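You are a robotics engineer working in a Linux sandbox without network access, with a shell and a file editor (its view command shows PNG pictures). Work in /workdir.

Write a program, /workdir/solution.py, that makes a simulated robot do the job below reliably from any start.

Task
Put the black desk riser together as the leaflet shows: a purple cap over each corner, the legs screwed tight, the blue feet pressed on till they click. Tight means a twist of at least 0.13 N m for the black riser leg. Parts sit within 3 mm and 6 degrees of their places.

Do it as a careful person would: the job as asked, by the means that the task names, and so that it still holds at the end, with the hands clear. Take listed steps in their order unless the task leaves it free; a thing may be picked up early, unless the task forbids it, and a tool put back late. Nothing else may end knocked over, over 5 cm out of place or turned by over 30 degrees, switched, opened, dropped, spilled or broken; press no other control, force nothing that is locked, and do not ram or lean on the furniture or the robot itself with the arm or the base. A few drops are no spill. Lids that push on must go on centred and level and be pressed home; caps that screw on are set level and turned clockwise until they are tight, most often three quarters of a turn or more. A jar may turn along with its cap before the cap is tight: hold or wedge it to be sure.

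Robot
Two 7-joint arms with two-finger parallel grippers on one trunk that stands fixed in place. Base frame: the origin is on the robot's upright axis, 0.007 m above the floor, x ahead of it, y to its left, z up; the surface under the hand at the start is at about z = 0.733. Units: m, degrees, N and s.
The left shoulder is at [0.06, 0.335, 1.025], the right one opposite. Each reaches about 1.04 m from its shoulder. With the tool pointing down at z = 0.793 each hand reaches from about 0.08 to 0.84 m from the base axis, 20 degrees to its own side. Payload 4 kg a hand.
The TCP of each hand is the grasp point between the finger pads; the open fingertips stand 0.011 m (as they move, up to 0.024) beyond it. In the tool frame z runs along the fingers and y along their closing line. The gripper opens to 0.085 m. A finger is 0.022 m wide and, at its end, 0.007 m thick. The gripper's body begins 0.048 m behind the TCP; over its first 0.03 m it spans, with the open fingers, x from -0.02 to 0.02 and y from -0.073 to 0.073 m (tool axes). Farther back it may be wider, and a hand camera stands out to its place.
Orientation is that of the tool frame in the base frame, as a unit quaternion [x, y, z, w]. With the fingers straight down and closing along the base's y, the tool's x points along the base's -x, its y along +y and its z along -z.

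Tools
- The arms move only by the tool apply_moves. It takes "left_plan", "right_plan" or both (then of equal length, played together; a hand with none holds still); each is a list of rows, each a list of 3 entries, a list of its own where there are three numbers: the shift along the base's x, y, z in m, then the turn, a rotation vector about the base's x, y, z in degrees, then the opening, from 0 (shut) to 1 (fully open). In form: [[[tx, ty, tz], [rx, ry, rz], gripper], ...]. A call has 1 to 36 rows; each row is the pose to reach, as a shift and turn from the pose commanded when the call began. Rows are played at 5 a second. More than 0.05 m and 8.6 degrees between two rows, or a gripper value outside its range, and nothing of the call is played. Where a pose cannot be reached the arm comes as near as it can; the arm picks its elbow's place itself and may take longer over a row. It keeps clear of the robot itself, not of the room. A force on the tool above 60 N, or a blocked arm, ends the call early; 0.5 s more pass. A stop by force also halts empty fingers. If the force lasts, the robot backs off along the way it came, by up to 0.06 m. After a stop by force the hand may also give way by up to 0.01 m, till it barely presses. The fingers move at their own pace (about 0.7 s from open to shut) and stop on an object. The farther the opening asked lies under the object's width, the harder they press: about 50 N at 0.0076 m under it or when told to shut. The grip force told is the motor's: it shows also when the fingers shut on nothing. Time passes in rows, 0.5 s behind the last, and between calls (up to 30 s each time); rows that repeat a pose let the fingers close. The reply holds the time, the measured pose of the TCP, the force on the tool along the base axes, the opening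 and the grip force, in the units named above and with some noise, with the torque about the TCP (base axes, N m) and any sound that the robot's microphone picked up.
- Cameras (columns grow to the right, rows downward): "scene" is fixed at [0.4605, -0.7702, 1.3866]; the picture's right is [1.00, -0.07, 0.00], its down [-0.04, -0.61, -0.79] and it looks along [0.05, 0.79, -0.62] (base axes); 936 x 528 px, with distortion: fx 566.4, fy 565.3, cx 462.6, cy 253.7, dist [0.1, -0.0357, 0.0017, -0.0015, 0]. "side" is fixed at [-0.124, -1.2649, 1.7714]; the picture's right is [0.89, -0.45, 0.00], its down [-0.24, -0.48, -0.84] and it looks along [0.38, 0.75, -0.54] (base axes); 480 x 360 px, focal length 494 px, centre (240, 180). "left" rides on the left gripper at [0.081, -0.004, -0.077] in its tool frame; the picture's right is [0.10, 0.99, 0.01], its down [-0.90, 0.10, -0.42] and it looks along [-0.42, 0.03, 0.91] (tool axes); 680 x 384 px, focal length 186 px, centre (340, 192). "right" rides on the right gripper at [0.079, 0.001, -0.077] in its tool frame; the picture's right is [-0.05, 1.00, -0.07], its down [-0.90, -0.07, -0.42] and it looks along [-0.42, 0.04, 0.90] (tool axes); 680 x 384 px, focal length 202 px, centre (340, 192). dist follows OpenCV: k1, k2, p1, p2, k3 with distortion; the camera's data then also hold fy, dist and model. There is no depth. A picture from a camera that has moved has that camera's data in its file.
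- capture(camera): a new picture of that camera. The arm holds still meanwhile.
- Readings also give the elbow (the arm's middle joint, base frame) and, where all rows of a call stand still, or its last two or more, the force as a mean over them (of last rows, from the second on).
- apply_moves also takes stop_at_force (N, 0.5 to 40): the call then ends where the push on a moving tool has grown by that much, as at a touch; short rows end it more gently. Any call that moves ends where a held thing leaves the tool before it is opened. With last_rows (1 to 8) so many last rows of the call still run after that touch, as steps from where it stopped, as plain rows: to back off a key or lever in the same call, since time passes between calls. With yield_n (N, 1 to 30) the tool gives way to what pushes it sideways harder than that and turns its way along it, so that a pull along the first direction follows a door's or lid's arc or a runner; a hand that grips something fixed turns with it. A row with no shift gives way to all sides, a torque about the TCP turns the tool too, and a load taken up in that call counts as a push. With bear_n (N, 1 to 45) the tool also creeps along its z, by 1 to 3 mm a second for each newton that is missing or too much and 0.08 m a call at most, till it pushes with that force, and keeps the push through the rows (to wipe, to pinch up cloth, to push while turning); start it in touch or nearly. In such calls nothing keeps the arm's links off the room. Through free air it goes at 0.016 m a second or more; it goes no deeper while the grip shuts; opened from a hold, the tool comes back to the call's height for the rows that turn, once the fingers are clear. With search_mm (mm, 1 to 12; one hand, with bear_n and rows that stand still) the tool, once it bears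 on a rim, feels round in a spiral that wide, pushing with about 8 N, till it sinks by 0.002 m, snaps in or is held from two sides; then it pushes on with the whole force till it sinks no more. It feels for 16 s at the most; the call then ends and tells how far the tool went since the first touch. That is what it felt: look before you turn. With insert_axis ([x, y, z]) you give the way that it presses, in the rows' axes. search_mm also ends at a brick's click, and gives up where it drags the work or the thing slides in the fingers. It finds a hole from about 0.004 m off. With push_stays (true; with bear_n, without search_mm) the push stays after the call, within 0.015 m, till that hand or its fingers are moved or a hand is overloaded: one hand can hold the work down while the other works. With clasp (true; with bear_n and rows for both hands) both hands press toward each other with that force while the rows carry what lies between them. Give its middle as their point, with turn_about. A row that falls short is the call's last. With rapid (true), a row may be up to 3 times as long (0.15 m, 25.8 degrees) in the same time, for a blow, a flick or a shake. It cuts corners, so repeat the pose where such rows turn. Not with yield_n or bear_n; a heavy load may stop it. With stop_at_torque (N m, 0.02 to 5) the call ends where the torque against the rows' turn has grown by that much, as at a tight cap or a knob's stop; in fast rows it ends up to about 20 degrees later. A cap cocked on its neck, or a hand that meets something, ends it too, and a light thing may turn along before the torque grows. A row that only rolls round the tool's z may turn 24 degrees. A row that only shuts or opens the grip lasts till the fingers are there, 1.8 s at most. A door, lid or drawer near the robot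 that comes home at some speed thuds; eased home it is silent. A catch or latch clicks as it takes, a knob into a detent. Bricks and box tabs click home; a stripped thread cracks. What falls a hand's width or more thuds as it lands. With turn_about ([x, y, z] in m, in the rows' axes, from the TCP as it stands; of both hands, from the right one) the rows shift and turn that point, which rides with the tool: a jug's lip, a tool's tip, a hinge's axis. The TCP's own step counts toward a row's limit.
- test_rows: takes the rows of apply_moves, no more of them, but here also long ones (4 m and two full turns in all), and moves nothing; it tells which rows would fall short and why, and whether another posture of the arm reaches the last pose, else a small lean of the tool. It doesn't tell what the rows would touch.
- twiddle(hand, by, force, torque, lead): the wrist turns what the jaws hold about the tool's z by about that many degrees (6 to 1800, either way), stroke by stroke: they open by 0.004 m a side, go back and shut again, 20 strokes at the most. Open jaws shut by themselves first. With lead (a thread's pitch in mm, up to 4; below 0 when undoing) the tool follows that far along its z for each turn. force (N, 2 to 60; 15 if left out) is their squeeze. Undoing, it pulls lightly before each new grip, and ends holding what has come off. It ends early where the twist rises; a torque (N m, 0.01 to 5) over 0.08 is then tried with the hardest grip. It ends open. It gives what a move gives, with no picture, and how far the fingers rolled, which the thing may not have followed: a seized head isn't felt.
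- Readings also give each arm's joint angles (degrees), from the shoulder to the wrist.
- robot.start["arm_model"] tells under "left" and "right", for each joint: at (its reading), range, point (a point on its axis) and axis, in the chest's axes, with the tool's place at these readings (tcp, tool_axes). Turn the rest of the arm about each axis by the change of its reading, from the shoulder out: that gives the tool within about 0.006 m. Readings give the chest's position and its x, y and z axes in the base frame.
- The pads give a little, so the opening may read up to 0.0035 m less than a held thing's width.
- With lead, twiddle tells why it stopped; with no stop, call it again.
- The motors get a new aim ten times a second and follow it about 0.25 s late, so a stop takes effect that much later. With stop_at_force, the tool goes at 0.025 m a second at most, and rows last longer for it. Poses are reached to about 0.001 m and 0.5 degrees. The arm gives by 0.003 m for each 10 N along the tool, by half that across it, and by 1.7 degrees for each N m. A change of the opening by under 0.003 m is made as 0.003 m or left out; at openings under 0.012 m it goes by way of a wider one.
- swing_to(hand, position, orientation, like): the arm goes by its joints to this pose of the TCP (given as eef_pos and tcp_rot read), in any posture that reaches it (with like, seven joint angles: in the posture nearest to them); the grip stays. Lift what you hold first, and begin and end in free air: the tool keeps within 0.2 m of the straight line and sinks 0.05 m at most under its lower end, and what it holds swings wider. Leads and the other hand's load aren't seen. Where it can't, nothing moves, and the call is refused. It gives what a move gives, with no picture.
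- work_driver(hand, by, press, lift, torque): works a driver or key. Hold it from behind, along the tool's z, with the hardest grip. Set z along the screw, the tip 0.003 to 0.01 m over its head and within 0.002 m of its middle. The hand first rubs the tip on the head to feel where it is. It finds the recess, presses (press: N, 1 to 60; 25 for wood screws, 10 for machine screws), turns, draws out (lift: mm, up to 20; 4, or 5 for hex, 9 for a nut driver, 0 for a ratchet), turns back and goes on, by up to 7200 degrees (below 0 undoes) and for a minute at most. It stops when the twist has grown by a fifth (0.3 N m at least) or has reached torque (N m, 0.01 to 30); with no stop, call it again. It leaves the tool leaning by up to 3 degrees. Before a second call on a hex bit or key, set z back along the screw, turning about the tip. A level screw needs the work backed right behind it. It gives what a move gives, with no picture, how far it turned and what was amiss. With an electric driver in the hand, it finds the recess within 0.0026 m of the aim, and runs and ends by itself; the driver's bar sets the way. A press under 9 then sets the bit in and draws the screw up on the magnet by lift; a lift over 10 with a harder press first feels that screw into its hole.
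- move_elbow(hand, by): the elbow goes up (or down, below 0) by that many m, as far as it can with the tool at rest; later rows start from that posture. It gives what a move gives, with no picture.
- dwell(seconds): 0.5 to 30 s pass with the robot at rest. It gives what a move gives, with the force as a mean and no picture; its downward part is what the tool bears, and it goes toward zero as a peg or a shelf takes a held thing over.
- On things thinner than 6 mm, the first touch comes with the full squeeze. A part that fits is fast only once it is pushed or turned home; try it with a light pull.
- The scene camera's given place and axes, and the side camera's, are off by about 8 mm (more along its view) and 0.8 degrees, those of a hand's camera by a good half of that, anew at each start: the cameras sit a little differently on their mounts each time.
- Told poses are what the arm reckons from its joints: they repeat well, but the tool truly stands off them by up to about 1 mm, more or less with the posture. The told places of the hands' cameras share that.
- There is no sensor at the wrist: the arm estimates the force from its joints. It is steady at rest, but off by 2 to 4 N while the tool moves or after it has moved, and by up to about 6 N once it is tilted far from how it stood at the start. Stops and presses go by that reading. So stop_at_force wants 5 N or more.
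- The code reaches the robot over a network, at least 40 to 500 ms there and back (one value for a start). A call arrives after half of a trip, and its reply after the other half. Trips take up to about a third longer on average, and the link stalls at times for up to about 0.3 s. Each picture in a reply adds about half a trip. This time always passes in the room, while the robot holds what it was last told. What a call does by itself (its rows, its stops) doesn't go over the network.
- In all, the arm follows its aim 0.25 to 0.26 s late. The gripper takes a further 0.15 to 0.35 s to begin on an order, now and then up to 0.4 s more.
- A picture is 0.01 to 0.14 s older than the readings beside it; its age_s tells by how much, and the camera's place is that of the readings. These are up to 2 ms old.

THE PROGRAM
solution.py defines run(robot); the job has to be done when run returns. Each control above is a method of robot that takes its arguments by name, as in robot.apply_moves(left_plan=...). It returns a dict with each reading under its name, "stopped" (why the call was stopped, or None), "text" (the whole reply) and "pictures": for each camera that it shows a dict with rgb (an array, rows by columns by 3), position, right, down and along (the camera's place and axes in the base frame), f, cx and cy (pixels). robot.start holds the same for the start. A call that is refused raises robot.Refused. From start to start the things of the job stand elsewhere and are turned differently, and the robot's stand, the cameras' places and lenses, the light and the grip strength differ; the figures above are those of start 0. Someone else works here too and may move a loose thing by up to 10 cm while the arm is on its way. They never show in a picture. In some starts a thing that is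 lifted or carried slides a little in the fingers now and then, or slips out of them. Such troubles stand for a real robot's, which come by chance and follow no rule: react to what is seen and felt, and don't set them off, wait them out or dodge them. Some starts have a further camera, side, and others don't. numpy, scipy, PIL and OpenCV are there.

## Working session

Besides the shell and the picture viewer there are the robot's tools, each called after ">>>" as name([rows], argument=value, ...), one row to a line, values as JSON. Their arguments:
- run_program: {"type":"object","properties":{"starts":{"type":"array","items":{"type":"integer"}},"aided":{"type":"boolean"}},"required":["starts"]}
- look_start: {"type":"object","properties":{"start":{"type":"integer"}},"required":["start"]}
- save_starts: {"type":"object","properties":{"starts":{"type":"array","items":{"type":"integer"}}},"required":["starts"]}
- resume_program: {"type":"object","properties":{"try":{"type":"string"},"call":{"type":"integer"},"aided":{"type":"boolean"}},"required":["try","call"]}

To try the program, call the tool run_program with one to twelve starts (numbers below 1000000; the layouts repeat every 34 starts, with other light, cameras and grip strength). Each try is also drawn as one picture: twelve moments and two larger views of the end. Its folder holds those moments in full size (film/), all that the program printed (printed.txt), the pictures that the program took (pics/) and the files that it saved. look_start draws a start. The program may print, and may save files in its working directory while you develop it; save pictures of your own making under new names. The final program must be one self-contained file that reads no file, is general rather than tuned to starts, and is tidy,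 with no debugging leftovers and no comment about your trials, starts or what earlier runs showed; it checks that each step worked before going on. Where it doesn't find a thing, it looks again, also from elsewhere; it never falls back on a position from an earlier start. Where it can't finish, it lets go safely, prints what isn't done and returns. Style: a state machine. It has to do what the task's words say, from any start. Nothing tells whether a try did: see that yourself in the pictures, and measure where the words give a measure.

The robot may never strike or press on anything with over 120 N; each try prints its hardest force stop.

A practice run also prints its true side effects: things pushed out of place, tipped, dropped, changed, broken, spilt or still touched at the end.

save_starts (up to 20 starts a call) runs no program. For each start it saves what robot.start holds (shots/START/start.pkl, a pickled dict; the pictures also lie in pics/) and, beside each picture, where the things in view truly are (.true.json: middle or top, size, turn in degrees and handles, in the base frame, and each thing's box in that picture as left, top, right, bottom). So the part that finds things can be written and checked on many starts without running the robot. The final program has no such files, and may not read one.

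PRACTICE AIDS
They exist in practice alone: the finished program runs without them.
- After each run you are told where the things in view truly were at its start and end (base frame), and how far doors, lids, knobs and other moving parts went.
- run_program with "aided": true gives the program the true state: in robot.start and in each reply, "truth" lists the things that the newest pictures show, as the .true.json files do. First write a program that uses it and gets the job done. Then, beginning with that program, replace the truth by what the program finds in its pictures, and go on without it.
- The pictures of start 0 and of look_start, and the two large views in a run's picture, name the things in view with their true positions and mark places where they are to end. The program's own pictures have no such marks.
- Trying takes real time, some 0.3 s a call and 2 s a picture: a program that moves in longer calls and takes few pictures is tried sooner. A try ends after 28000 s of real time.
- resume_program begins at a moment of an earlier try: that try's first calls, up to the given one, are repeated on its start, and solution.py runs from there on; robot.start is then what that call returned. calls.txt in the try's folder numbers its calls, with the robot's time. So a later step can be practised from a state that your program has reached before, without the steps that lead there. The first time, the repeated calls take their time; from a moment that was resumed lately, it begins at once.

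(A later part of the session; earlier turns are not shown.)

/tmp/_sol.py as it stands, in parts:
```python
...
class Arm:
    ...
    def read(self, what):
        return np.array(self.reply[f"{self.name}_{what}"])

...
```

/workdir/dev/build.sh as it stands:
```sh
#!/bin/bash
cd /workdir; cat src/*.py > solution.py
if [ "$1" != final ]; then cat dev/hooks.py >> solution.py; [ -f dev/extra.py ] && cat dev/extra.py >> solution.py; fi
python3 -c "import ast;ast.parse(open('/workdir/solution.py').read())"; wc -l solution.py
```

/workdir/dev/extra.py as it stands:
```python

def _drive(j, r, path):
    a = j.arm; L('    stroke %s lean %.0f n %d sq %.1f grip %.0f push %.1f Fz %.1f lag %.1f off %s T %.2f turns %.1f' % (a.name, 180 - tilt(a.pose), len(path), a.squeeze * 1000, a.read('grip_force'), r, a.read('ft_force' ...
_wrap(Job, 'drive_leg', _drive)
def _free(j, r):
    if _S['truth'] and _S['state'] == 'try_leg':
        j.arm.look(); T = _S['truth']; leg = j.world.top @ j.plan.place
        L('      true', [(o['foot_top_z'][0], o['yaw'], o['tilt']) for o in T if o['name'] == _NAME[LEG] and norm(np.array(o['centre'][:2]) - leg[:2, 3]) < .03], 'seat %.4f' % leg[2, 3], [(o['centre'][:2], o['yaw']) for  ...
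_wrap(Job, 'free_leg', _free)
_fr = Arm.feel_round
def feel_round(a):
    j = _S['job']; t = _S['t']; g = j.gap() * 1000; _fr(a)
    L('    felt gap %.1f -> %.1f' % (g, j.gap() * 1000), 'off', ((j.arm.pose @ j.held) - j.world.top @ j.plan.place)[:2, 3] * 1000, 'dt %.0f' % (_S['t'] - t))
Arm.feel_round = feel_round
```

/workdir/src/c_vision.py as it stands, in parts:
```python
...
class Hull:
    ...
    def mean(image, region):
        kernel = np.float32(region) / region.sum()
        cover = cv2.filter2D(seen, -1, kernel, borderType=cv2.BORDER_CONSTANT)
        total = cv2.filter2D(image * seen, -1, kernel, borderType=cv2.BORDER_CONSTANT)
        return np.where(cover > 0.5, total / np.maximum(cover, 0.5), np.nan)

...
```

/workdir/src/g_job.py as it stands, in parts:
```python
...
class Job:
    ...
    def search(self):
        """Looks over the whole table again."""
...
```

>>> run_program(starts=[5107,5102,6132,6139,6140,6141,6142,6143,6144,6145,6150,6153])

```text
start 5107: the program ran to its end; ended at 1466 s after 832 calls; force stops 0; side effects: none; picture: runs/037_start5107/film.png
truly, at the start (base frame, m): black riser top middle [0.594, 0.094, 0.753], turned -74.0 degrees; purple corner cap middle [0.715, 0.506, 0.755], turned -114.0 degrees; purple corner cap middle [0.52, 0.512, 0.756], turned 30.0 degrees; purple corner cap middle [0.758, 0.36, 0.755], turned 118.0 degrees; purple corner cap middle [0.429, 0.45, 0.759], turned 24.0 degrees; black riser leg middle [0.668, -0.153, 0.804], turned -80.0 degrees; blue foot middle [0.533, 0.377, 0.763], turned -85.0 degrees; black riser leg middle [0.652, -0.278, 0.804], turned 145.0 degrees; blue foot middle [0.532, 0.289, 0.763], turned 123.0 degrees; black riser leg middle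 [0.591, -0.156, 0.804], turned -109.0 degrees; blue foot middle [0.442, -0.039, 0.754], turned 89.0 degrees; black riser leg middle [0.577, -0.236, 0.804], turned -54.0 degrees; blue foot middle [0.445, -0.34, 0.754], turned 173.0 degrees; leg board middle [0.592, -0.217, 0.751], turned -89.0 degrees; corner cap board middle [0.587, 0.369, 0.757], turned -87.0 degrees
truly, at the end (base frame, m): black riser top middle [0.596, 0.097, 0.753], turned -74.0 degrees; purple corner cap middle [0.56, -0.036, 0.757], turned -164.0 degrees; purple corner cap middle [0.696, 0.003, 0.757], turned -74.0 degrees; purple corner cap middle [0.495, 0.19, 0.757], turned 105.0 degrees; purple corner cap middle [0.632, 0.229, 0.757], turned 17.0 degrees; black riser leg middle [0.629, 0.223, 0.81], turned -121.0 degrees; blue foot middle [0.629, 0.223, 0.857], turned -68.0 degrees; black riser leg middle [0.501, 0.187, 0.81], turned 145.0 degrees; blue foot middle [0.501, 0.187, 0.857], turned 49.0 degrees; black riser leg middle [0.563, -0.03, 0.81], turned -179.0 degrees; blue foot middle [0.563, -0.03, 0.857], turned 75.0 degrees; black riser leg middle [0.691, 0.006, 0.81], turned -51.0 degrees; blue foot middle [0.691, 0.006, 0.857], turned -80.0 degrees
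carry: the left arm was stopped in row 7 (left hand): the held thing left the tool; the commanded pose is now the measured one
The cap slipped out of the fingers.
The riser is assembled.

start 5102: the program ran to its end; ended at 1303 s after 769 calls; force stops 0; side effects: none; picture: runs/037_start5102/film.png
truly, at the start (base frame, m): black riser top middle [0.619, -0.001, 0.759], turned -93.0 degrees; purple corner cap middle [0.587, 0.426, 0.761], turned -162.0 degrees; purple corner cap middle [0.461, 0.064, 0.761], turned -82.0 degrees; purple corner cap middle [0.77, 0.228, 0.766], turned 168.0 degrees; purple corner cap middle [0.672, 0.267, 0.77], turned -58.0 degrees; black riser leg middle [0.666, -0.298, 0.816], turned 157.0 degrees; blue foot middle [0.459, 0.36, 0.759], turned -30.0 degrees; black riser leg middle [0.636, -0.402, 0.816], turned 18.0 degrees; blue foot middle [0.702, 0.363, 0.768], turned 38.0 degrees; black riser leg middle [0.59, -0.246, 0.816], turned 146.0 degrees; blue foot middle [0.464, -0.115, 0.759], turned 65.0 degrees; black riser leg middle [0.562, -0.352, 0.816], turned 40.0 degrees; blue foot middle [0.462, -0.436, 0.759], turned 62.0 degrees; corner cap board middle [0.617, 0.278, 0.761], turned -93.0 degrees; leg board middle [0.583, -0.319, 0.756], turned -102.0 degrees
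truly, at the end (base frame, m): black riser top middle [0.62, 0.0, 0.759], turned -93.0 degrees; purple corner cap middle [0.532, -0.127, 0.762], turned 176.0 degrees; purple corner cap middle [0.547, 0.137, 0.762], turned 87.0 degrees; purple corner cap middle [0.693, -0.136, 0.762], turned -94.0 degrees; purple corner cap middle [0.707, 0.128, 0.762], turned -3.0 degrees; black riser leg middle [0.703, 0.124, 0.822], turned -74.0 degrees; blue foot middle [0.552, 0.132, 0.875], turned -123.0 degrees; black riser leg middle [0.552, 0.132, 0.822], turned 116.0 degrees; blue foot middle [0.538, -0.123, 0.875], turned 35.0 degrees; black riser leg middle [0.538, -0.123, 0.822], turned -99.0 degrees; blue foot middle [0.703, 0.124, 0.875], turned 122.0 degrees; black riser leg middle [0.688, -0.131, 0.822], turned 79.0 degrees; blue foot middle [0.688, -0.131, 0.875], turned 149.0 degrees
The riser is assembled.

start 6132: the program ran to its end; ended at 1558 s after 896 calls; force stops 0; side effects: none; picture: runs/037_start6132/film.png
truly, at the start (base frame, m): black riser top middle [0.699, 0.154, 0.741], turned -78.0 degrees; purple corner cap middle [0.473, 0.502, 0.748], turned -71.0 degrees; purple corner cap middle [0.449, 0.378, 0.753], turned -13.0 degrees; purple corner cap middle [0.567, 0.483, 0.754], turned 92.0 degrees; purple corner cap middle [0.659, 0.345, 0.753], turned -165.0 degrees; black riser leg middle [0.805, -0.137, 0.794], turned 155.0 degrees; blue foot middle [0.734, 0.529, 0.742], turned 35.0 degrees; black riser leg middle [0.849, -0.225, 0.794], turned 2.0 degrees; blue foot middle [0.779, 0.421, 0.742], turned 57.0 degrees; black riser leg middle [0.747, -0.117, 0.794], turned 61.0 degrees; blue foot middle [0.583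, -0.293, 0.742], turned 143.0 degrees; black riser leg middle [0.757, -0.207, 0.794], turned -107.0 degrees; blue foot middle [0.698, -0.277, 0.75], turned 179.0 degrees; corner cap board middle [0.572, 0.402, 0.745], turned -79.0 degrees
truly, at the end (base frame, m): black riser top middle [0.701, 0.177, 0.741], turned -77.0 degrees; purple corner cap middle [0.656, 0.041, 0.744], turned -167.0 degrees; purple corner cap middle [0.601, 0.28, 0.744], turned 103.0 degrees; purple corner cap middle [0.746, 0.313, 0.744], turned 13.0 degrees; purple corner cap middle [0.801, 0.075, 0.744], turned -76.0 degrees; black riser leg middle [0.606, 0.277, 0.8], turned 8.0 degrees; blue foot middle [0.742, 0.308, 0.849], turned 48.0 degrees; black riser leg middle [0.742, 0.308, 0.8], turned -101.0 degrees; blue foot middle [0.795, 0.078, 0.849], turned 84.0 degrees; black riser leg middle [0.659, 0.047, 0.8], turned -84.0 degrees; blue foot middle [0.659, 0.047, 0.849], turned -175.0 degrees; black riser leg middle [0.795, 0.078, 0.8], turned 137.0 degrees; blue foot middle [0.606, 0.277, 0.849], turned -109.0 degrees
pick_up: the leg is not between the fingers
The leg slipped out of the fingers.
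The riser is assembled.

start 6139: the program ran to its end; ended at 1816 s after 889 calls; force stops 0; side effects: none; picture: runs/037_start6139/film.png
truly, at the start (base frame, m): black riser top middle [0.647, 0.234, 0.753], turned -54.0 degrees; purple corner cap middle [0.46, 0.473, 0.764], turned -47.0 degrees; purple corner cap middle [0.754, 0.531, 0.755], turned -44.0 degrees; purple corner cap middle [0.602, 0.587, 0.764], turned -75.0 degrees; purple corner cap middle [0.692, 0.647, 0.755], turned -47.0 degrees; black riser leg middle [0.768, 0.022, 0.804], turned 45.0 degrees; blue foot middle [0.537, 0.662, 0.754], turned 115.0 degrees; black riser leg middle [0.775, -0.081, 0.804], turned 3.0 degrees; blue foot middle [0.428, 0.585, 0.762], turned -73.0 degrees; black riser leg middle [0.683, -0.011, 0.804], turned 88.0 degrees; blue foot middle [0.511, 0.032, 0.754], turned 176.0 degrees; black riser leg middle [0.703, -0.118, 0.804], turned -82.0 degrees; blue foot middle [0.516, -0.02, 0.754], turned -79.0 degrees; corner cap board middle [0.566, 0.522, 0.756], turned -76.0 degrees; leg board middle [0.713, -0.046, 0.751], turned -82.0 degrees
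truly, at the end (base frame, m): black riser top middle [0.641, 0.234, 0.753], turned -55.0 degrees; purple corner cap middle [0.632, 0.373, 0.756], turned 35.0 degrees; purple corner cap middle [0.515, 0.291, 0.756], turned 124.0 degrees; purple corner cap middle [0.767, 0.177, 0.756], turned -56.0 degrees; purple corner cap middle [0.65, 0.096, 0.756], turned -146.0 degrees; black riser leg middle [0.632, 0.366, 0.81], turned 13.0 degrees; blue foot middle [0.761, 0.179, 0.857], turned 103.0 degrees; black riser leg middle [0.521, 0.29, 0.81], turned 16.0 degrees; blue foot middle [0.632, 0.366, 0.857], turned -38.0 degrees; black riser leg middle [0.761, 0.179, 0.81], turned 91.0 degrees; blue foot middle [0.521, 0.29, 0.857], turned -134.0 degrees; black riser leg middle [0.651, 0.103, 0.81], turned -64.0 degrees; blue foot middle [0.651, 0.103, 0.857], turned -45.0 degrees
carry: the left arm was stopped in row 6 (left hand): the held thing left the tool; the commanded pose is now the measured one
The cap slipped out of the fingers.
The riser is assembled.

start 6140: the program ran to its end; ended at 1552 s after 765 calls; force stops 0; side effects: none; picture: runs/037_start6140/film.png
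truly, at the start (base frame, m): black riser top middle [0.539, -0.161, 0.747], turned -103.0 degrees; purple corner cap middle [0.536, 0.242, 0.757], turned -145.0 degrees; purple corner cap middle [0.413, 0.092, 0.749], turned -60.0 degrees; purple corner cap middle [0.638, 0.277, 0.749], turned 100.0 degrees; purple corner cap middle [0.589, 0.078, 0.759], turned -141.0 degrees; black riser leg middle [0.569, -0.422, 0.799], turned 161.0 degrees; blue foot middle [0.456, 0.186, 0.756], turned 144.0 degrees; black riser leg middle [0.56, -0.525, 0.799], turned 173.0 degrees; blue foot middle [0.67, 0.027, 0.756], turned 124.0 degrees; black riser leg middle [0.533, -0.402, 0.799], turned -27.0 degrees; blue foot middle [0.362, -0.039, 0.747], turned -137.0 degrees; black riser leg middle [0.471, -0.5, 0.799], turned 78.0 degrees; blue foot middle [0.326, -0.304, 0.747], turned 160.0 degrees; corner cap board middle [0.584, 0.134, 0.749], turned -101.0 degrees; leg board middle [0.514, -0.445, 0.744], turned -108.0 degrees
truly, at the end (base frame, m): black riser top middle [0.541, -0.161, 0.747], turned -105.0 degrees; purple corner cap middle [0.502, -0.026, 0.75], turned 75.0 degrees; purple corner cap middle [0.44, -0.258, 0.75], turned 165.0 degrees; purple corner cap middle [0.642, -0.063, 0.75], turned -15.0 degrees; purple corner cap middle [0.581, -0.295, 0.75], turned -105.0 degrees; black riser leg middle [0.505, -0.032, 0.804], turned -71.0 degrees; blue foot middle [0.505, -0.032, 0.852], turned 39.0 degrees; black riser leg middle [0.446, -0.255, 0.804], turned -43.0 degrees; blue foot middle [0.446, -0.255, 0.852], turned 79.0 degrees; black riser leg middle [0.578, -0.29, 0.804], turned 28.0 degrees; blue foot middle [0.637, -0.067, 0.852], turned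 -152.0 degrees; black riser leg middle [0.637, -0.067, 0.804], turned -169.0 degrees; blue foot middle [0.578, -0.29, 0.852], turned -109.0 degrees
The riser is assembled.

start 6141: the program ran to its end; ended at 1313 s after 747 calls; force stops 0; side effects: none; picture: runs/037_start6141/film.png
truly, at the start (base frame, m): black riser top middle [0.543, 0.031, 0.744], turned -89.0 degrees; purple corner cap middle [0.452, 0.449, 0.75], turned -36.0 degrees; purple corner cap middle [0.384, 0.321, 0.756], turned -45.0 degrees; purple corner cap middle [0.706, 0.423, 0.746], turned 141.0 degrees; purple corner cap middle [0.698, 0.306, 0.746], turned -30.0 degrees; black riser leg middle [0.659, -0.2, 0.803], turned 68.0 degrees; blue foot middle [0.625, 0.507, 0.744], turned 164.0 degrees; black riser leg middle [0.646, -0.331, 0.803], turned -27.0 degrees; blue foot middle [0.627, 0.256, 0.754], turned -176.0 degrees; black riser leg middle [0.567, -0.218, 0.803], turned -14.0 degrees; blue foot middle [0.368, -0.271, 0.744], turned 119.0 degrees; black riser leg middle [0.596, -0.319, 0.803], turned 131.0 degrees; blue foot middle [0.643, -0.37, 0.754], turned 9.0 degrees; corner cap board middle [0.52, 0.333, 0.746], turned -80.0 degrees; leg board middle [0.575, -0.278, 0.741], turned -79.0 degrees; riser leaflet middle [0.858, 0.015, 0.864], turned -94.0 degrees
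truly, at the end (base frame, m): black riser top middle [0.544, 0.033, 0.744], turned -89.0 degrees; purple corner cap middle [0.623, 0.171, 0.748], turned 1.0 degrees; purple corner cap middle [0.463, -0.106, 0.748], turned -179.0 degrees; purple corner cap middle [0.63, -0.102, 0.748], turned -89.0 degrees; purple corner cap middle [0.457, 0.168, 0.748], turned 91.0 degrees; black riser leg middle [0.469, -0.101, 0.81], turned -145.0 degrees; blue foot middle [0.463, 0.163, 0.865], turned 135.0 degrees; black riser leg middle [0.619, 0.167, 0.81], turned 144.0 degrees; blue foot middle [0.619, 0.167, 0.865], turned 154.0 degrees; black riser leg middle [0.624, -0.098, 0.81], turned 59.0 degrees; blue foot middle [0.624, -0.098, 0.865], turned -150.0 degrees; black riser leg middle [0.463, 0.163, 0.81], turned -101.0 degrees; blue foot middle [0.469, -0.101, 0.865], turned 10.0 degrees
The riser is assembled.

start 6142: the program ran to its end; ended at 1191 s after 719 calls; force stops 0; side effects: none; picture: runs/037_start6142/film.png
truly, at the start (base frame, m): black riser top middle [0.577, 0.163, 0.758], turned -83.0 degrees; purple corner cap middle [0.352, 0.257, 0.76], turned -14.0 degrees; purple corner cap middle [0.627, 0.5, 0.765], turned -116.0 degrees; purple corner cap middle [0.601, 0.403, 0.77], turned -15.0 degrees; purple corner cap middle [0.391, 0.136, 0.76], turned 160.0 degrees; black riser leg middle [0.695, -0.103, 0.813], turned -126.0 degrees; blue foot middle [0.435, 0.342, 0.768], turned 168.0 degrees; black riser leg middle [0.687, -0.235, 0.813], turned 103.0 degrees; blue foot middle [0.414, 0.565, 0.758], turned 169.0 degrees; black riser leg middle [0.621, -0.126, 0.813], turned -65.0 degrees; blue foot middle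 [0.546, -0.078, 0.767], turned -17.0 degrees; black riser leg middle [0.591, -0.223, 0.813], turned -37.0 degrees; blue foot middle [0.493, -0.198, 0.767], turned -65.0 degrees; corner cap board middle [0.468, 0.439, 0.762], turned -79.0 degrees; riser leaflet middle [0.853, 0.213, 0.879], turned -79.0 degrees
truly, at the end (base frame, m): black riser top middle [0.573, 0.164, 0.758], turned -85.0 degrees; purple corner cap middle [0.637, 0.297, 0.761], turned 5.0 degrees; purple corner cap middle [0.484, 0.284, 0.761], turned 96.0 degrees; purple corner cap middle [0.661, 0.045, 0.761], turned -85.0 degrees; purple corner cap middle [0.508, 0.031, 0.761], turned -175.0 degrees; black riser leg middle [0.633, 0.293, 0.819], turned 167.0 degrees; blue foot middle [0.656, 0.049, 0.87], turned 84.0 degrees; black riser leg middle [0.49, 0.279, 0.819], turned 24.0 degrees; blue foot middle [0.633, 0.293, 0.87], turned 176.0 degrees; black riser leg middle [0.656, 0.049, 0.819], turned 146.0 degrees; blue foot middle [0.49, 0.279, 0.87], turned -102.0 degrees; black riser leg middle [0.513, 0.036, 0.819], turned -115.0 degrees; blue foot middle [0.513, 0.036, 0.87], turned -60.0 degrees; corner cap board middle [0.468, 0.439, 0.762], turned -79.0 degrees
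The riser is assembled.

start 6143: the program ran to its end; ended at 1380 s after 827 calls; force stops 0; side effects: none; picture: runs/037_start6143/film.png
truly, at the start (base frame, m): black riser top middle [0.637, 0.055, 0.754], turned -74.0 degrees; purple corner cap middle [0.409, 0.432, 0.757], turned 88.0 degrees; purple corner cap middle [0.439, 0.173, 0.757], turned 18.0 degrees; purple corner cap middle [0.541, 0.46, 0.761], turned 94.0 degrees; purple corner cap middle [0.646, 0.472, 0.761], turned 125.0 degrees; black riser leg middle [0.708, -0.238, 0.81], turned 176.0 degrees; blue foot middle [0.397, 0.285, 0.755], turned 73.0 degrees; black riser leg middle [0.73, -0.307, 0.81], turned -166.0 degrees; blue foot middle [0.475, 0.321, 0.764], turned -180.0 degrees; black riser leg middle [0.616, -0.225, 0.81], turned 23.0 degrees; blue foot middle [0.467, 0.002, 0.755], turned 152.0 degrees; black riser leg middle [0.627, -0.364, 0.81], turned -55.0 degrees; blue foot middle [0.812, -0.27, 0.755], turned -112.0 degrees; corner cap board middle [0.556, 0.338, 0.757], turned -78.0 degrees; leg board middle [0.641, -0.293, 0.752], turned -74.0 degrees
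truly, at the end (base frame, m): black riser top middle [0.641, 0.059, 0.754], turned -75.0 degrees; purple corner cap middle [0.532, 0.163, 0.758], turned 106.0 degrees; purple corner cap middle [0.683, 0.204, 0.758], turned 16.0 degrees; purple corner cap middle [0.601, -0.086, 0.758], turned -165.0 degrees; purple corner cap middle [0.751, -0.045, 0.758], turned -75.0 degrees; black riser leg middle [0.745, -0.041, 0.816], turned -67.0 degrees; blue foot middle [0.679, 0.198, 0.868], turned 176.0 degrees; black riser leg middle [0.679, 0.198, 0.816], turned 22.0 degrees; blue foot middle [0.538, 0.159, 0.868], turned 106.0 degrees; black riser leg middle [0.604, -0.08, 0.816], turned -161.0 degrees; blue foot middle [0.604, -0.08, 0.868], turned 167.0 degrees; black riser leg middle [0.538, 0.159, 0.816], turned 108.0 degrees; blue foot middle [0.745, -0.041, 0.868], turned -111.0 degrees
A foot is not where it was.
The riser is assembled.

start 6144: the program ran to its end; ended at 1485 s after 891 calls; force stops 0; side effects: none; picture: runs/037_start6144/film.png
truly, at the start (base frame, m): black riser top middle [0.663, -0.028, 0.754], turned -109.0 degrees; purple corner cap middle [0.598, 0.366, 0.766], turned -120.0 degrees; purple corner cap middle [0.777, 0.357, 0.766], turned 155.0 degrees; purple corner cap middle [0.514, 0.052, 0.757], turned -88.0 degrees; purple corner cap middle [0.677, 0.232, 0.768], turned -120.0 degrees; black riser leg middle [0.772, -0.242, 0.807], turned -84.0 degrees; blue foot middle [0.484, 0.159, 0.755], turned -48.0 degrees; black riser leg middle [0.759, -0.37, 0.807], turned -81.0 degrees; blue foot middle [0.506, 0.33, 0.764], turned 17.0 degrees; black riser leg middle [0.661, -0.263, 0.807], turned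 -106.0 degrees; blue foot middle [0.503, -0.428, 0.755], turned -4.0 degrees; black riser leg middle [0.717, -0.369, 0.807], turned -68.0 degrees; blue foot middle [0.527, -0.034, 0.755], turned 127.0 degrees; leg board middle [0.701, -0.32, 0.752], turned -77.0 degrees; corner cap board middle [0.651, 0.284, 0.758], turned -80.0 degrees
truly, at the end (base frame, m): black riser top middle [0.657, -0.032, 0.754], turned -111.0 degrees; purple corner cap middle [0.546, -0.118, 0.758], turned 159.0 degrees; purple corner cap middle [0.632, 0.107, 0.758], turned 69.0 degrees; purple corner cap middle [0.682, -0.171, 0.758], turned -110.0 degrees; purple corner cap middle [0.769, 0.055, 0.758], turned -20.0 degrees; black riser leg middle [0.763, 0.052, 0.812], turned 72.0 degrees; blue foot middle [0.552, -0.115, 0.86], turned -68.0 degrees; black riser leg middle [0.635, 0.101, 0.812], turned 135.0 degrees; blue foot middle [0.635, 0.101, 0.86], turned -95.0 degrees; black riser leg middle [0.68, -0.164, 0.812], turned 12.0 degrees; blue foot middle [0.763, 0.052, 0.86], turned 125.0 degrees; black riser leg middle [0.552, -0.115, 0.812], turned 121.0 degrees; blue foot middle [0.68, -0.164, 0.86], turned -149.0 degrees
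carry: the left arm was stopped in row 8 (left hand): the held thing left the tool; the commanded pose is now the measured one
The cap slipped out of the fingers.
pick_up: the leg is not between the fingers
The leg slipped out of the fingers.
The riser is assembled.

start 6145: the program ran to its end; ended at 1476 s after 782 calls; force stops 0; side effects: none; picture: runs/037_start6145/film.png
truly, at the start (base frame, m): black riser top middle [0.607, 0.067, 0.754], turned -83.0 degrees; purple corner cap middle [0.404, 0.108, 0.757], turned -26.0 degrees; purple corner cap middle [0.37, 0.295, 0.761], turned -79.0 degrees; purple corner cap middle [0.442, 0.409, 0.766], turned 36.0 degrees; purple corner cap middle [0.619, 0.302, 0.765], turned -158.0 degrees; black riser leg middle [0.662, -0.151, 0.81], turned -101.0 degrees; blue foot middle [0.749, 0.355, 0.755], turned -63.0 degrees; black riser leg middle [0.661, -0.278, 0.81], turned -125.0 degrees; blue foot middle [0.486, 0.497, 0.755], turned -65.0 degrees; black riser leg middle [0.559, -0.171, 0.81], turned -103.0 degrees; blue foot middle [0.461, -0.372, 0.755], turned 43.0 degrees; black riser leg middle [0.594, -0.313, 0.81], turned 67.0 degrees; blue foot middle [0.429, -0.154, 0.755], turned -79.0 degrees; corner cap board middle [0.526, 0.341, 0.756], turned -79.0 degrees; leg board middle [0.595, -0.235, 0.752], turned -74.0 degrees
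truly, at the end (base frame, m): black riser top middle [0.608, 0.066, 0.754], turned -83.0 degrees; purple corner cap middle [0.546, -0.07, 0.758], turned -173.0 degrees; purple corner cap middle [0.67, 0.204, 0.758], turned 7.0 degrees; purple corner cap middle [0.516, 0.185, 0.758], turned 96.0 degrees; purple corner cap middle [0.702, -0.052, 0.758], turned -83.0 degrees; black riser leg middle [0.666, 0.198, 0.816], turned -82.0 degrees; blue foot middle [0.521, 0.181, 0.868], turned -147.0 degrees; black riser leg middle [0.521, 0.181, 0.816], turned -63.0 degrees; blue foot middle [0.666, 0.198, 0.868], turned -58.0 degrees; black riser leg middle [0.55, -0.065, 0.816], turned -24.0 degrees; blue foot middle [0.696, -0.048, 0.868], turned 110.0 degrees; black riser leg middle [0.696, -0.048, 0.816], turned 101.0 degrees; blue foot middle [0.55, -0.065, 0.868], turned -72.0 degrees; corner cap board middle [0.526, 0.341, 0.756], turned -79.0 degrees
A cap is not where it was.
The riser is assembled.

start 6150: the program ran to its end; ended at 1403 s after 802 calls; force stops 0; side effects: none; picture: runs/037_start6150/film.png
truly, at the start (base frame, m): black riser top middle [0.598, 0.0, 0.749], turned -93.0 degrees; purple corner cap middle [0.626, 0.444, 0.751], turned -68.0 degrees; purple corner cap middle [0.442, 0.047, 0.751], turned -18.0 degrees; purple corner cap middle [0.481, 0.435, 0.751], turned -101.0 degrees; purple corner cap middle [0.788, 0.269, 0.751], turned -144.0 degrees; black riser leg middle [0.667, -0.237, 0.807], turned 146.0 degrees; blue foot middle [0.652, 0.202, 0.758], turned 4.0 degrees; black riser leg middle [0.65, -0.341, 0.807], turned -80.0 degrees; blue foot middle [0.757, 0.056, 0.749], turned 12.0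 degrees; black riser leg middle [0.572, -0.236, 0.807], turned 32.0 degrees; blue foot middle [0.411, -0.08, 0.749], turned -78.0 degrees; black riser leg middle [0.567, -0.366, 0.807], turned -31.0 degrees; blue foot middle [0.505, -0.203, 0.759], turned -36.0 degrees; leg board middle [0.59, -0.3, 0.746], turned -94.0 degrees; corner cap board middle [0.605, 0.29, 0.751], turned -93.0 degrees; riser leaflet middle [0.914, -0.027, 0.869], turned -87.0 degrees
truly, at the end (base frame, m): black riser top middle [0.601, -0.001, 0.749], turned -94.0 degrees; purple corner cap middle [0.692, 0.129, 0.752], turned -4.0 degrees; purple corner cap middle [0.509, -0.131, 0.752], turned 176.0 degrees; purple corner cap middle [0.528, 0.141, 0.752], turned 86.0 degrees; purple corner cap middle [0.674, -0.143, 0.752], turned -94.0 degrees; black riser leg middle [0.533, 0.135, 0.814], turned -74.0 degrees; blue foot middle [0.533, 0.135, 0.868], turned -150.0 degrees; black riser leg middle [0.687, 0.124, 0.814], turned 21.0 degrees; blue foot middle [0.515, -0.126, 0.868], turned -37.0 degrees; black riser leg middle [0.669, -0.137, 0.814], turned 111.0 degrees; blue foot middle [0.687, 0.124, 0.868], turned -98.0 degrees; black riser leg middle [0.515, -0.126, 0.814], turned 121.0 degrees; blue foot middle [0.669, -0.137, 0.868], turned 19.0 degrees
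pick_up: the cap is not between the fingers
The cap slipped out of the fingers.
carry: the right arm was stopped in row 9 (right hand): the held thing left the tool; the commanded pose is now the measured one
The leg slipped out of the fingers.
The riser is assembled.

start 6153: the program ran to its end; ended at 1180 s after 706 calls; force stops 0; side effects: none; picture: runs/037_start6153/film.png
truly, at the start (base frame, m): black riser top middle [0.555, 0.204, 0.743], turned -66.0 degrees; purple corner cap middle [0.362, 0.586, 0.754], turned 39.0 degrees; purple corner cap middle [0.45, 0.498, 0.754], turned 5.0 degrees; purple corner cap middle [0.657, 0.45, 0.75], turned 4.0 degrees; purple corner cap middle [0.657, 0.564, 0.75], turned -115.0 degrees; black riser leg middle [0.671, -0.045, 0.801], turned 153.0 degrees; blue foot middle [0.452, 0.599, 0.752], turned -148.0 degrees; black riser leg middle [0.675, -0.114, 0.801], turned -79.0 degrees; blue foot middle [0.384, 0.236, 0.743], turned -30.0 degrees; black riser leg middle [0.557, -0.052, 0.801], turned -11.0 degrees; blue foot middle [0.625, -0.233, 0.743], turned 31.0 degrees; black riser leg middle [0.61, -0.128, 0.801], turned 4.0 degrees; blue foot middle [0.393, 0.089, 0.743], turned 122.0 degrees; corner cap board middle [0.494, 0.527, 0.745], turned -77.0 degrees; leg board middle [0.601, -0.099, 0.74], turned -71.0 degrees
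truly, at the end (base frame, m): black riser top middle [0.556, 0.196, 0.743], turned -66.0 degrees; purple corner cap middle [0.688, 0.107, 0.746], turned -66.0 degrees; purple corner cap middle [0.426, 0.285, 0.746], turned 114.0 degrees; purple corner cap middle [0.575, 0.354, 0.746], turned 25.0 degrees; purple corner cap middle [0.538, 0.039, 0.746], turned -156.0 degrees; black riser leg middle [0.433, 0.283, 0.808], turned 111.0 degrees; blue foot middle [0.68, 0.11, 0.861], turned 147.0 degrees; black riser leg middle [0.54, 0.046, 0.808], turned -133.0 degrees; blue foot middle [0.572, 0.346, 0.861], turned 129.0 degrees; black riser leg middle [0.68, 0.11, 0.808], turned 175.0 degrees; blue foot middle [0.433, 0.283, 0.861], turned 116.0 degrees; black riser leg middle [0.572, 0.346, 0.808], turned -109.0 degrees; blue foot middle [0.54, 0.046, 0.861], turned 146.0 degrees
The riser is assembled.
```

```bash
cd /workdir && cat > dev/twist2.py <<'E'
import glob,re,sys,numpy as np
g=lambda l,k: float(re.search(k+r' (-?[\d.]+)',l).group(1))
A=[]
for f in sorted(glob.glob('/workdir/runs/%03d*/dev.txt'%int(sys.argv[1]))):
    T=open(f).read(); r=min(float(x) for x in re.findall(r'width [\d.]+ of ([\d.]+)',T))/2000
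    L=[l for l in T.split('\n') if l.startswith(('    stroke','leave_leg'))]; o=[]
    for i,l in enumerate(L):
        if l.startswith('leave_leg'):
            a,b,c=L[i-3:i]; A.append((r*g(a,'push'),g(b,' T')-g(a,' T'),g(c,' T'),g(c,'turns'),g(c,'push')))
            o.append('%.2f/%.2f n%d t%.1f'%(A[-1][0],A[-1][2],g(c,' n'),g(c,'turns')))
    print(f.split('/')[-2][9:],' | '.join(o),'snaps',len(re.findall('heard:.*snap',T)),'thuds',len(re.findall('heard:.*thud',T)),'other',set(re.findall(r'heard: ([^\'"]*)',T))-{'snap','thud'} if 'crack' in T else '')
print(np.percentile(A,[0,10,50,90,100],axis=0).T.round(2), np.mean(A,0).round(3))
E
python3 dev/twist2.py 37; grep -h "top moved\|^verify\|^press\|^reach_leg\|^tighten\|pushed\|TROUBLE" runs/037_start6132/dev.txt | cut -c1-90 | tail -48
```

```text
5102 0.28/0.35 n3 t5.5 | 0.27/0.38 n3 t5.5 | 0.26/0.30 n3 t5.5 | 0.26/0.14 n3 t5.5 snaps 4 thuds 0 other 
5107 0.14/0.36 n3 t5.8 | 0.21/0.28 n5 t4.5 | 0.18/0.01 n3 t9.9 | 0.15/0.11 n3 t4.9 snaps 4 thuds 0 other 
6132 0.25/0.41 n5 t5.2 | 0.25/0.35 n5 t4.9 | 0.24/0.26 n3 t5.1 | 0.24/0.14 n3 t4.9 snaps 4 thuds 0 other 
6139 0.23/0.12 n5 t5.8 | 0.23/0.23 n5 t4.4 | 0.25/0.15 n3 t4.9 | 0.23/0.28 n3 t4.9 snaps 4 thuds 0 other 
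6140 0.23/0.13 n3 t5.1 | 0.24/0.08 n5 t5.2 | 0.22/-0.10 n3 t5.5 | 0.24/0.17 n3 t5.5 snaps 4 thuds 0 other 
6141 0.24/0.06 n3 t5.1 | 0.28/0.25 n3 t5.7 | 0.22/0.06 n3 t5.5 | 0.28/0.11 n3 t5.5 snaps 4 thuds 0 other 
6142 0.24/0.21 n5 t4.0 | 0.24/0.34 n3 t3.9 | 0.24/0.30 n3 t4.3 | 0.26/0.28 n3 t4.3 snaps 4 thuds 0 other 
6143 0.20/0.11 n3 t5.2 | 0.17/-0.02 n3 t5.2 | 0.21/0.11 n5 t5.5 | 0.16/0.14 n3 t5.5 snaps 4 thuds 0 other 
6144 0.24/0.17 n3 t5.2 | 0.23/0.12 n3 t5.1 | 0.25/0.05 n3 t5.2 | 0.23/0.55 n5 t5.2 snaps 4 thuds 0 other 
6145 0.24/0.28 n3 t5.7 | 0.25/0.30 n5 t5.4 | 0.27/0.34 n3 t5.7 | 0.25/0.20 n3 t5.5 snaps 4 thuds 0 other 
6150 0.26/0.26 n3 t4.1 | 0.28/0.22 n3 t4.3 | 0.26/0.12 n3 t4.3 | 0.23/0.00 n3 t4.5 snaps 4 thuds 0 other 
6153 0.26/0.19 n3 t5.1 | 0.26/0.11 n3 t4.9 | 0.28/0.21 n3 t5.5 | 0.27/0.35 n3 t5.1 snaps 4 thuds 0 other 
[[ 0.14  0.2   0.24  0.27  0.28]
 [-0.13 -0.02  0.28  0.44  0.67]
 [-0.1   0.06  0.2   0.35  0.55]
 [ 3.9   4.3   5.2   5.7   9.9 ]
 [-2.1  -0.83  0.4   1.59  4.4 ]] [0.238 0.252 0.199 5.187 0.567]
    top moved [-0.8  0.9  0. ] 0.3
    top moved [ 0.1 -0.2  0.2] 0.1
verify leg call 239 t 377 real 463
    top moved [0.1 0.3 0.1] -0.1
reach_leg leg call 241 t 379 real 466
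tighten leg call 322 t 562 real 896
verify leg call 337 t 583 real 922
    top moved [-0.7  0.3  0.1] 0.2
    top moved [0.4 0.  0. ] 0.0
verify leg call 363 t 618 real 955
    top moved [0.3 0.4 0. ] -0.0
reach_leg leg call 365 t 620 real 957
tighten leg call 512 t 882 real 1563
verify leg call 527 t 904 real 1597
    top moved [-0.6 -1.1  0. ] -0.5
    top moved [-1.1  1.2 -0. ] -0.0
verify leg call 551 t 936 real 1637
    top moved [-0.2  0.9 -0. ] 0.1
reach_leg leg call 553 t 938 real 1639
tighten leg call 620 t 1067 real 1975
verify leg call 634 t 1087 real 2009
    top moved [-0.6 -0.4 -0. ] 0.5
    top moved [ 0.2  0.9 -0. ] -0.1
    top moved [3.  5.6 0. ] -0.7
    top moved [ 2.7  0.8 -0. ] -0.1
    top moved [1.2 9.5 0. ] 0.1
verify leg call 687 t 1219 real 2266
    top moved [ 0.7  4.2 -0.1] 1.6
reach_leg leg call 689 t 1221 real 2268
tighten leg call 749 t 1353 real 2641
verify leg call 763 t 1373 real 2679
    top moved [ 0.2 -0.5 -0.2] -0.2
    top moved [-0.3 -0.5 -0.1] -0.1
    pushed True F [-1.1  0.4 15.4] lag 14.4 gap -0.4
verify foot call 793 t 1413 real 2735
    top moved [-0.1  0.4 -0.1] 0.1
    top moved [ 0.2 -0.6  0.1] 0.1
    pushed True F [-3.9  1.7 27.7] lag 29.3 gap -0.1
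verify foot call 824 t 1454 real 2794
    top moved [-1.6  0.1  0. ] -0.4
    top moved [-0.1  1.4  0.2] 0.0
    pushed True F [-4.  -1.8 18. ] lag 14.9 gap -0.1
verify foot call 856 t 1501 real 2848
    top moved [-0.1 -0.4  0.1] -0.1
    top moved [ 0.   0.4 -0.1] -0.0
    pushed True F [-3.9 -7.6 25.9] lag 26.2 gap -0.6
verify foot call 888 t 1545 real 2909
    top moved [-2.2  0.6  0. ] 0.6
```

```bash
cd /workdir && awk '/^reach_leg/{n++} n==3' runs/037_start5107/dev.txt | grep "stroke\|^try\|^tighten\|^leave" | sed 's/stroke //; s/ off.*\] / /' | cut -c1-100 | tail -22; echo; awk '/^verify leg call 634/{p=1} /^reach_leg leg call 689/{p=0} p' runs/037_start6132/dev.txt | grep -v elbow | cut -c1-190
```

```text
    left lean 0 n 1 sq 10.6 grip 29 push 16.5 Fz 15.6 lag 8.7 T 0.12 turns 0.9
    left lean 0 n 6 sq 10.6 grip 29 push 15.6 Fz 15.8 lag 8.2 T 0.11 turns 0.9
    left lean 1 n 15 sq 10.6 grip 30 push 21.4 Fz 22.2 lag 11.3 T 0.13 turns 1.5
    left lean 0 n 15 sq 10.6 grip 30 push 20.4 Fz 23.1 lag 10.8 T -0.05 turns 2.1
    left lean 1 n 15 sq 10.6 grip 30 push 21.9 Fz 22.1 lag 11.6 T -0.02 turns 2.8
    left lean 1 n 15 sq 10.6 grip 30 push 20.0 Fz 20.0 lag 10.6 T 0.09 turns 3.4
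    left lean 1 n 15 sq 10.6 grip 30 push 21.2 Fz 19.9 lag 11.2 T 0.07 turns 4.0
    left lean 0 n 15 sq 10.6 grip 30 push 11.9 Fz 9.9 lag 6.3 T 0.30 turns 4.6
    left lean 0 n 15 sq 10.6 grip 30 push 11.7 Fz 9.9 lag 6.2 T 0.23 turns 5.2
    left lean 0 n 15 sq 10.6 grip 30 push 12.6 Fz 10.7 lag 6.7 T 0.20 turns 5.9
    left lean 0 n 15 sq 10.6 grip 30 push 12.4 Fz 9.0 lag 6.5 T 0.25 turns 6.5
    left lean 0 n 15 sq 10.6 grip 30 push 11.9 Fz 11.1 lag 6.3 T 0.16 turns 7.1
    left lean 0 n 15 sq 10.6 grip 30 push 13.4 Fz 11.7 lag 7.1 T 0.16 turns 7.7
    left lean 0 n 15 sq 10.6 grip 30 push 12.4 Fz 9.9 lag 6.6 T 0.21 turns 8.4
    left lean 0 n 15 sq 10.6 grip 30 push 12.8 Fz 11.0 lag 6.7 T 0.06 turns 9.0
    left lean 0 n 15 sq 10.6 grip 31 push 13.0 Fz 9.8 lag 6.9 T 0.11 turns 9.6
try_leg leg call 595 t 1085 real 1947
    left lean 0 n 1 sq 10.6 grip 30 push 20.8 Fz 16.6 lag 10.9 T 0.21 turns 9.8
    left lean 0 n 6 sq 10.6 grip 30 push 10.9 Fz 7.2 lag 5.7 T 0.11 turns 9.8
tighten leg call 601 t 1094 real 1972
    left lean 0 n 3 sq 10.6 grip 30 push 4.4 Fz 2.5 lag 2.3 T 0.01 turns 9.9
leave_leg leg call 606 t 1100 real 1990

verify leg call 634 t 1087 real 2009
    top moved [-0.6 -0.4 -0. ] 0.5
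    refine 1 q0.70 [ 0.6 -0.3  0.1] 
    seat 
choose leg call 638 t 1093 real 2013
inspect leg call 638 t 1093 real 2013
    recognise q0.93 [ 849.1 -224.4  738.3] tilt 0 
    plan 4.1 right corner 1 pitch 50 pick [679.2 -56.6  59.4 -97.9] place [689.  -39.2  25.3 -50. ]
approach leg call 646 t 1108 real 2025
    refine 1 q0.90 [-0.3 -0.1  0.1] 
    refine 3 q0.90 [-0.1 -0.1 -0.1] 
pick_up leg call 654 t 1121 real 2034
    width 18.0 of 18.1 58.3 [ 29.3  64.7  15.1  45.9  39.6  57.2 -88.2]
carry leg call 656 t 1124 real 2037
align leg call 658 t 1130 real 2043
    held q0.75 [ 3.4 -2.4  3.7] [0.9 2.5 1. ] 
    top moved [ 0.2  0.9 -0. ] -0.1
insert leg call 662 t 1133 real 2048
      ! apply_moves ['the right tool went since the first touch: [-0.0002, 0.0005, 0.0002]']
    felt gap 12.9 -> 13.2 off [0.5 1.2] dt 17
    gap 25.8 off [-1.6  1.9] F [-2.3 -0.7 -1.1]
align leg call 665 t 1154 real 2105
    held q0.77 [0.1 0.1 0.1] [-0.  0. -0.] 
    top moved [3.  5.6 0. ] -0.7
insert leg call 669 t 1158 real 2110
      ! apply_moves ['the right tool went since the first touch: [0.0, 0.0004, 0.0]']
    felt gap 13.0 -> 13.0 off [0.5 1.8] dt 17
    gap 23.6 off [-0.9 -1.3] F [-3.2 -1.   0.2]
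align leg call 672 t 1178 real 2169
    held q0.76 [-0.1 -0.3 -0.1] [ 0.1 -0.1  0.1] 
    top moved [ 2.7  0.8 -0. ] -0.1
insert leg call 676 t 1182 real 2174
      ! apply_moves ['the right tool went since the first touch: [0.0, 0.0002, 0.0]']
    felt gap 13.2 -> 13.2 off [2.6 3.7] dt 17
    gap 24.8 off [0.9 0.1] F [-2.2 -1.3  0.4]
align leg call 679 t 1202 real 2227
    held q0.78 [-0.8  0.3 -1.3] [-0.1 -0.7 -0.1] 
    top moved [1.2 9.5 0. ] 0.1
insert leg call 682 t 1204 real 2230
      ! apply_moves ['the right tool went since the first touch: [-0.0018, 0.0054, -0.0093]', 'stopped in row 1 (right hand): it sank and bears again, or is held from two sides; the commande
    felt gap 13.3 -> 3.8 off [-2.9  8.3] dt 9
    gap 3.8 off [-2.9  8.3] F [-0.7 -1.   2.2]
release leg call 684 t 1215 real 2260
verify leg call 687 t 1219 real 2266
    top moved [ 0.7  4.2 -0.1] 1.6
    refine 1 q0.78 [-0.   0.7  1.5] 
    seat 
```

```bash
cd /workdir && rm -rf /tmp/src_037 && cp -r src /tmp/src_037 && dev/build.sh final && python3 dev/tidy.py && sed -n 1,30p solution.py && grep -n -i "truth\|open(\|pickle\|trial\|earlier\|debug" solution.py; grep -n "print(" solution.py; python3 -c "print([s%34 for s in [7140,7143,7145,7149,7150,7151,7152,7154,7157,7166,7169,7171]])"
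```

```text
1973 solution.py
long []
unused ['_', '__init__']
undefined ['trouble']
[]
"""Builds the desk riser upside down: four corner caps, then four legs, then four feet.

The hand cameras find everything by fitting the parts' outlines to their pictures. A planner
chooses the hand and the grasp, and a state machine (class Job) takes each part from where it
lies to its corner and checks every step by sight, touch or sound.
Units are metres, degrees and newtons; a pose is a 4 x 4 matrix in the base frame.
"""
import itertools
import re
from dataclasses import dataclass, field
from functools import cached_property

import cv2
import numpy as np
from scipy.spatial.transform import Rotation

# ------------------------------------------------------------------------------------ geometry

MM = 0.001
UP = np.array([0.0, 0.0, 1.0])
inv = np.linalg.inv
norm = np.linalg.norm


def pose(place=(0, 0, 0), turn=(0, 0, 0)):
    """The pose at a place, turned by a rotation vector or a rotation matrix."""
    result = np.eye(4)
    result[:3, 3] = place
    if np.ndim(turn) == 1:
        turn = Rotation.from_rotvec(turn, degrees=True).as_matrix()
96:# earlier ones. The kit is drawn here in mm at its nominal size; its true scale is measured.
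1418:                print(f"{state.__name__}: {trouble}")
1612:                print("The riser's top is nowhere to be seen.")
1681:        print(f"A {self.part.kind} is not where it was.")
1925:            print(f"The {self.part.kind} slipped out of the fingers.")
1969:        print("Not done: " + "; ".join(undone) if undone else "The riser is assembled.")
[0, 3, 5, 9, 10, 11, 12, 14, 17, 26, 29, 31]
```

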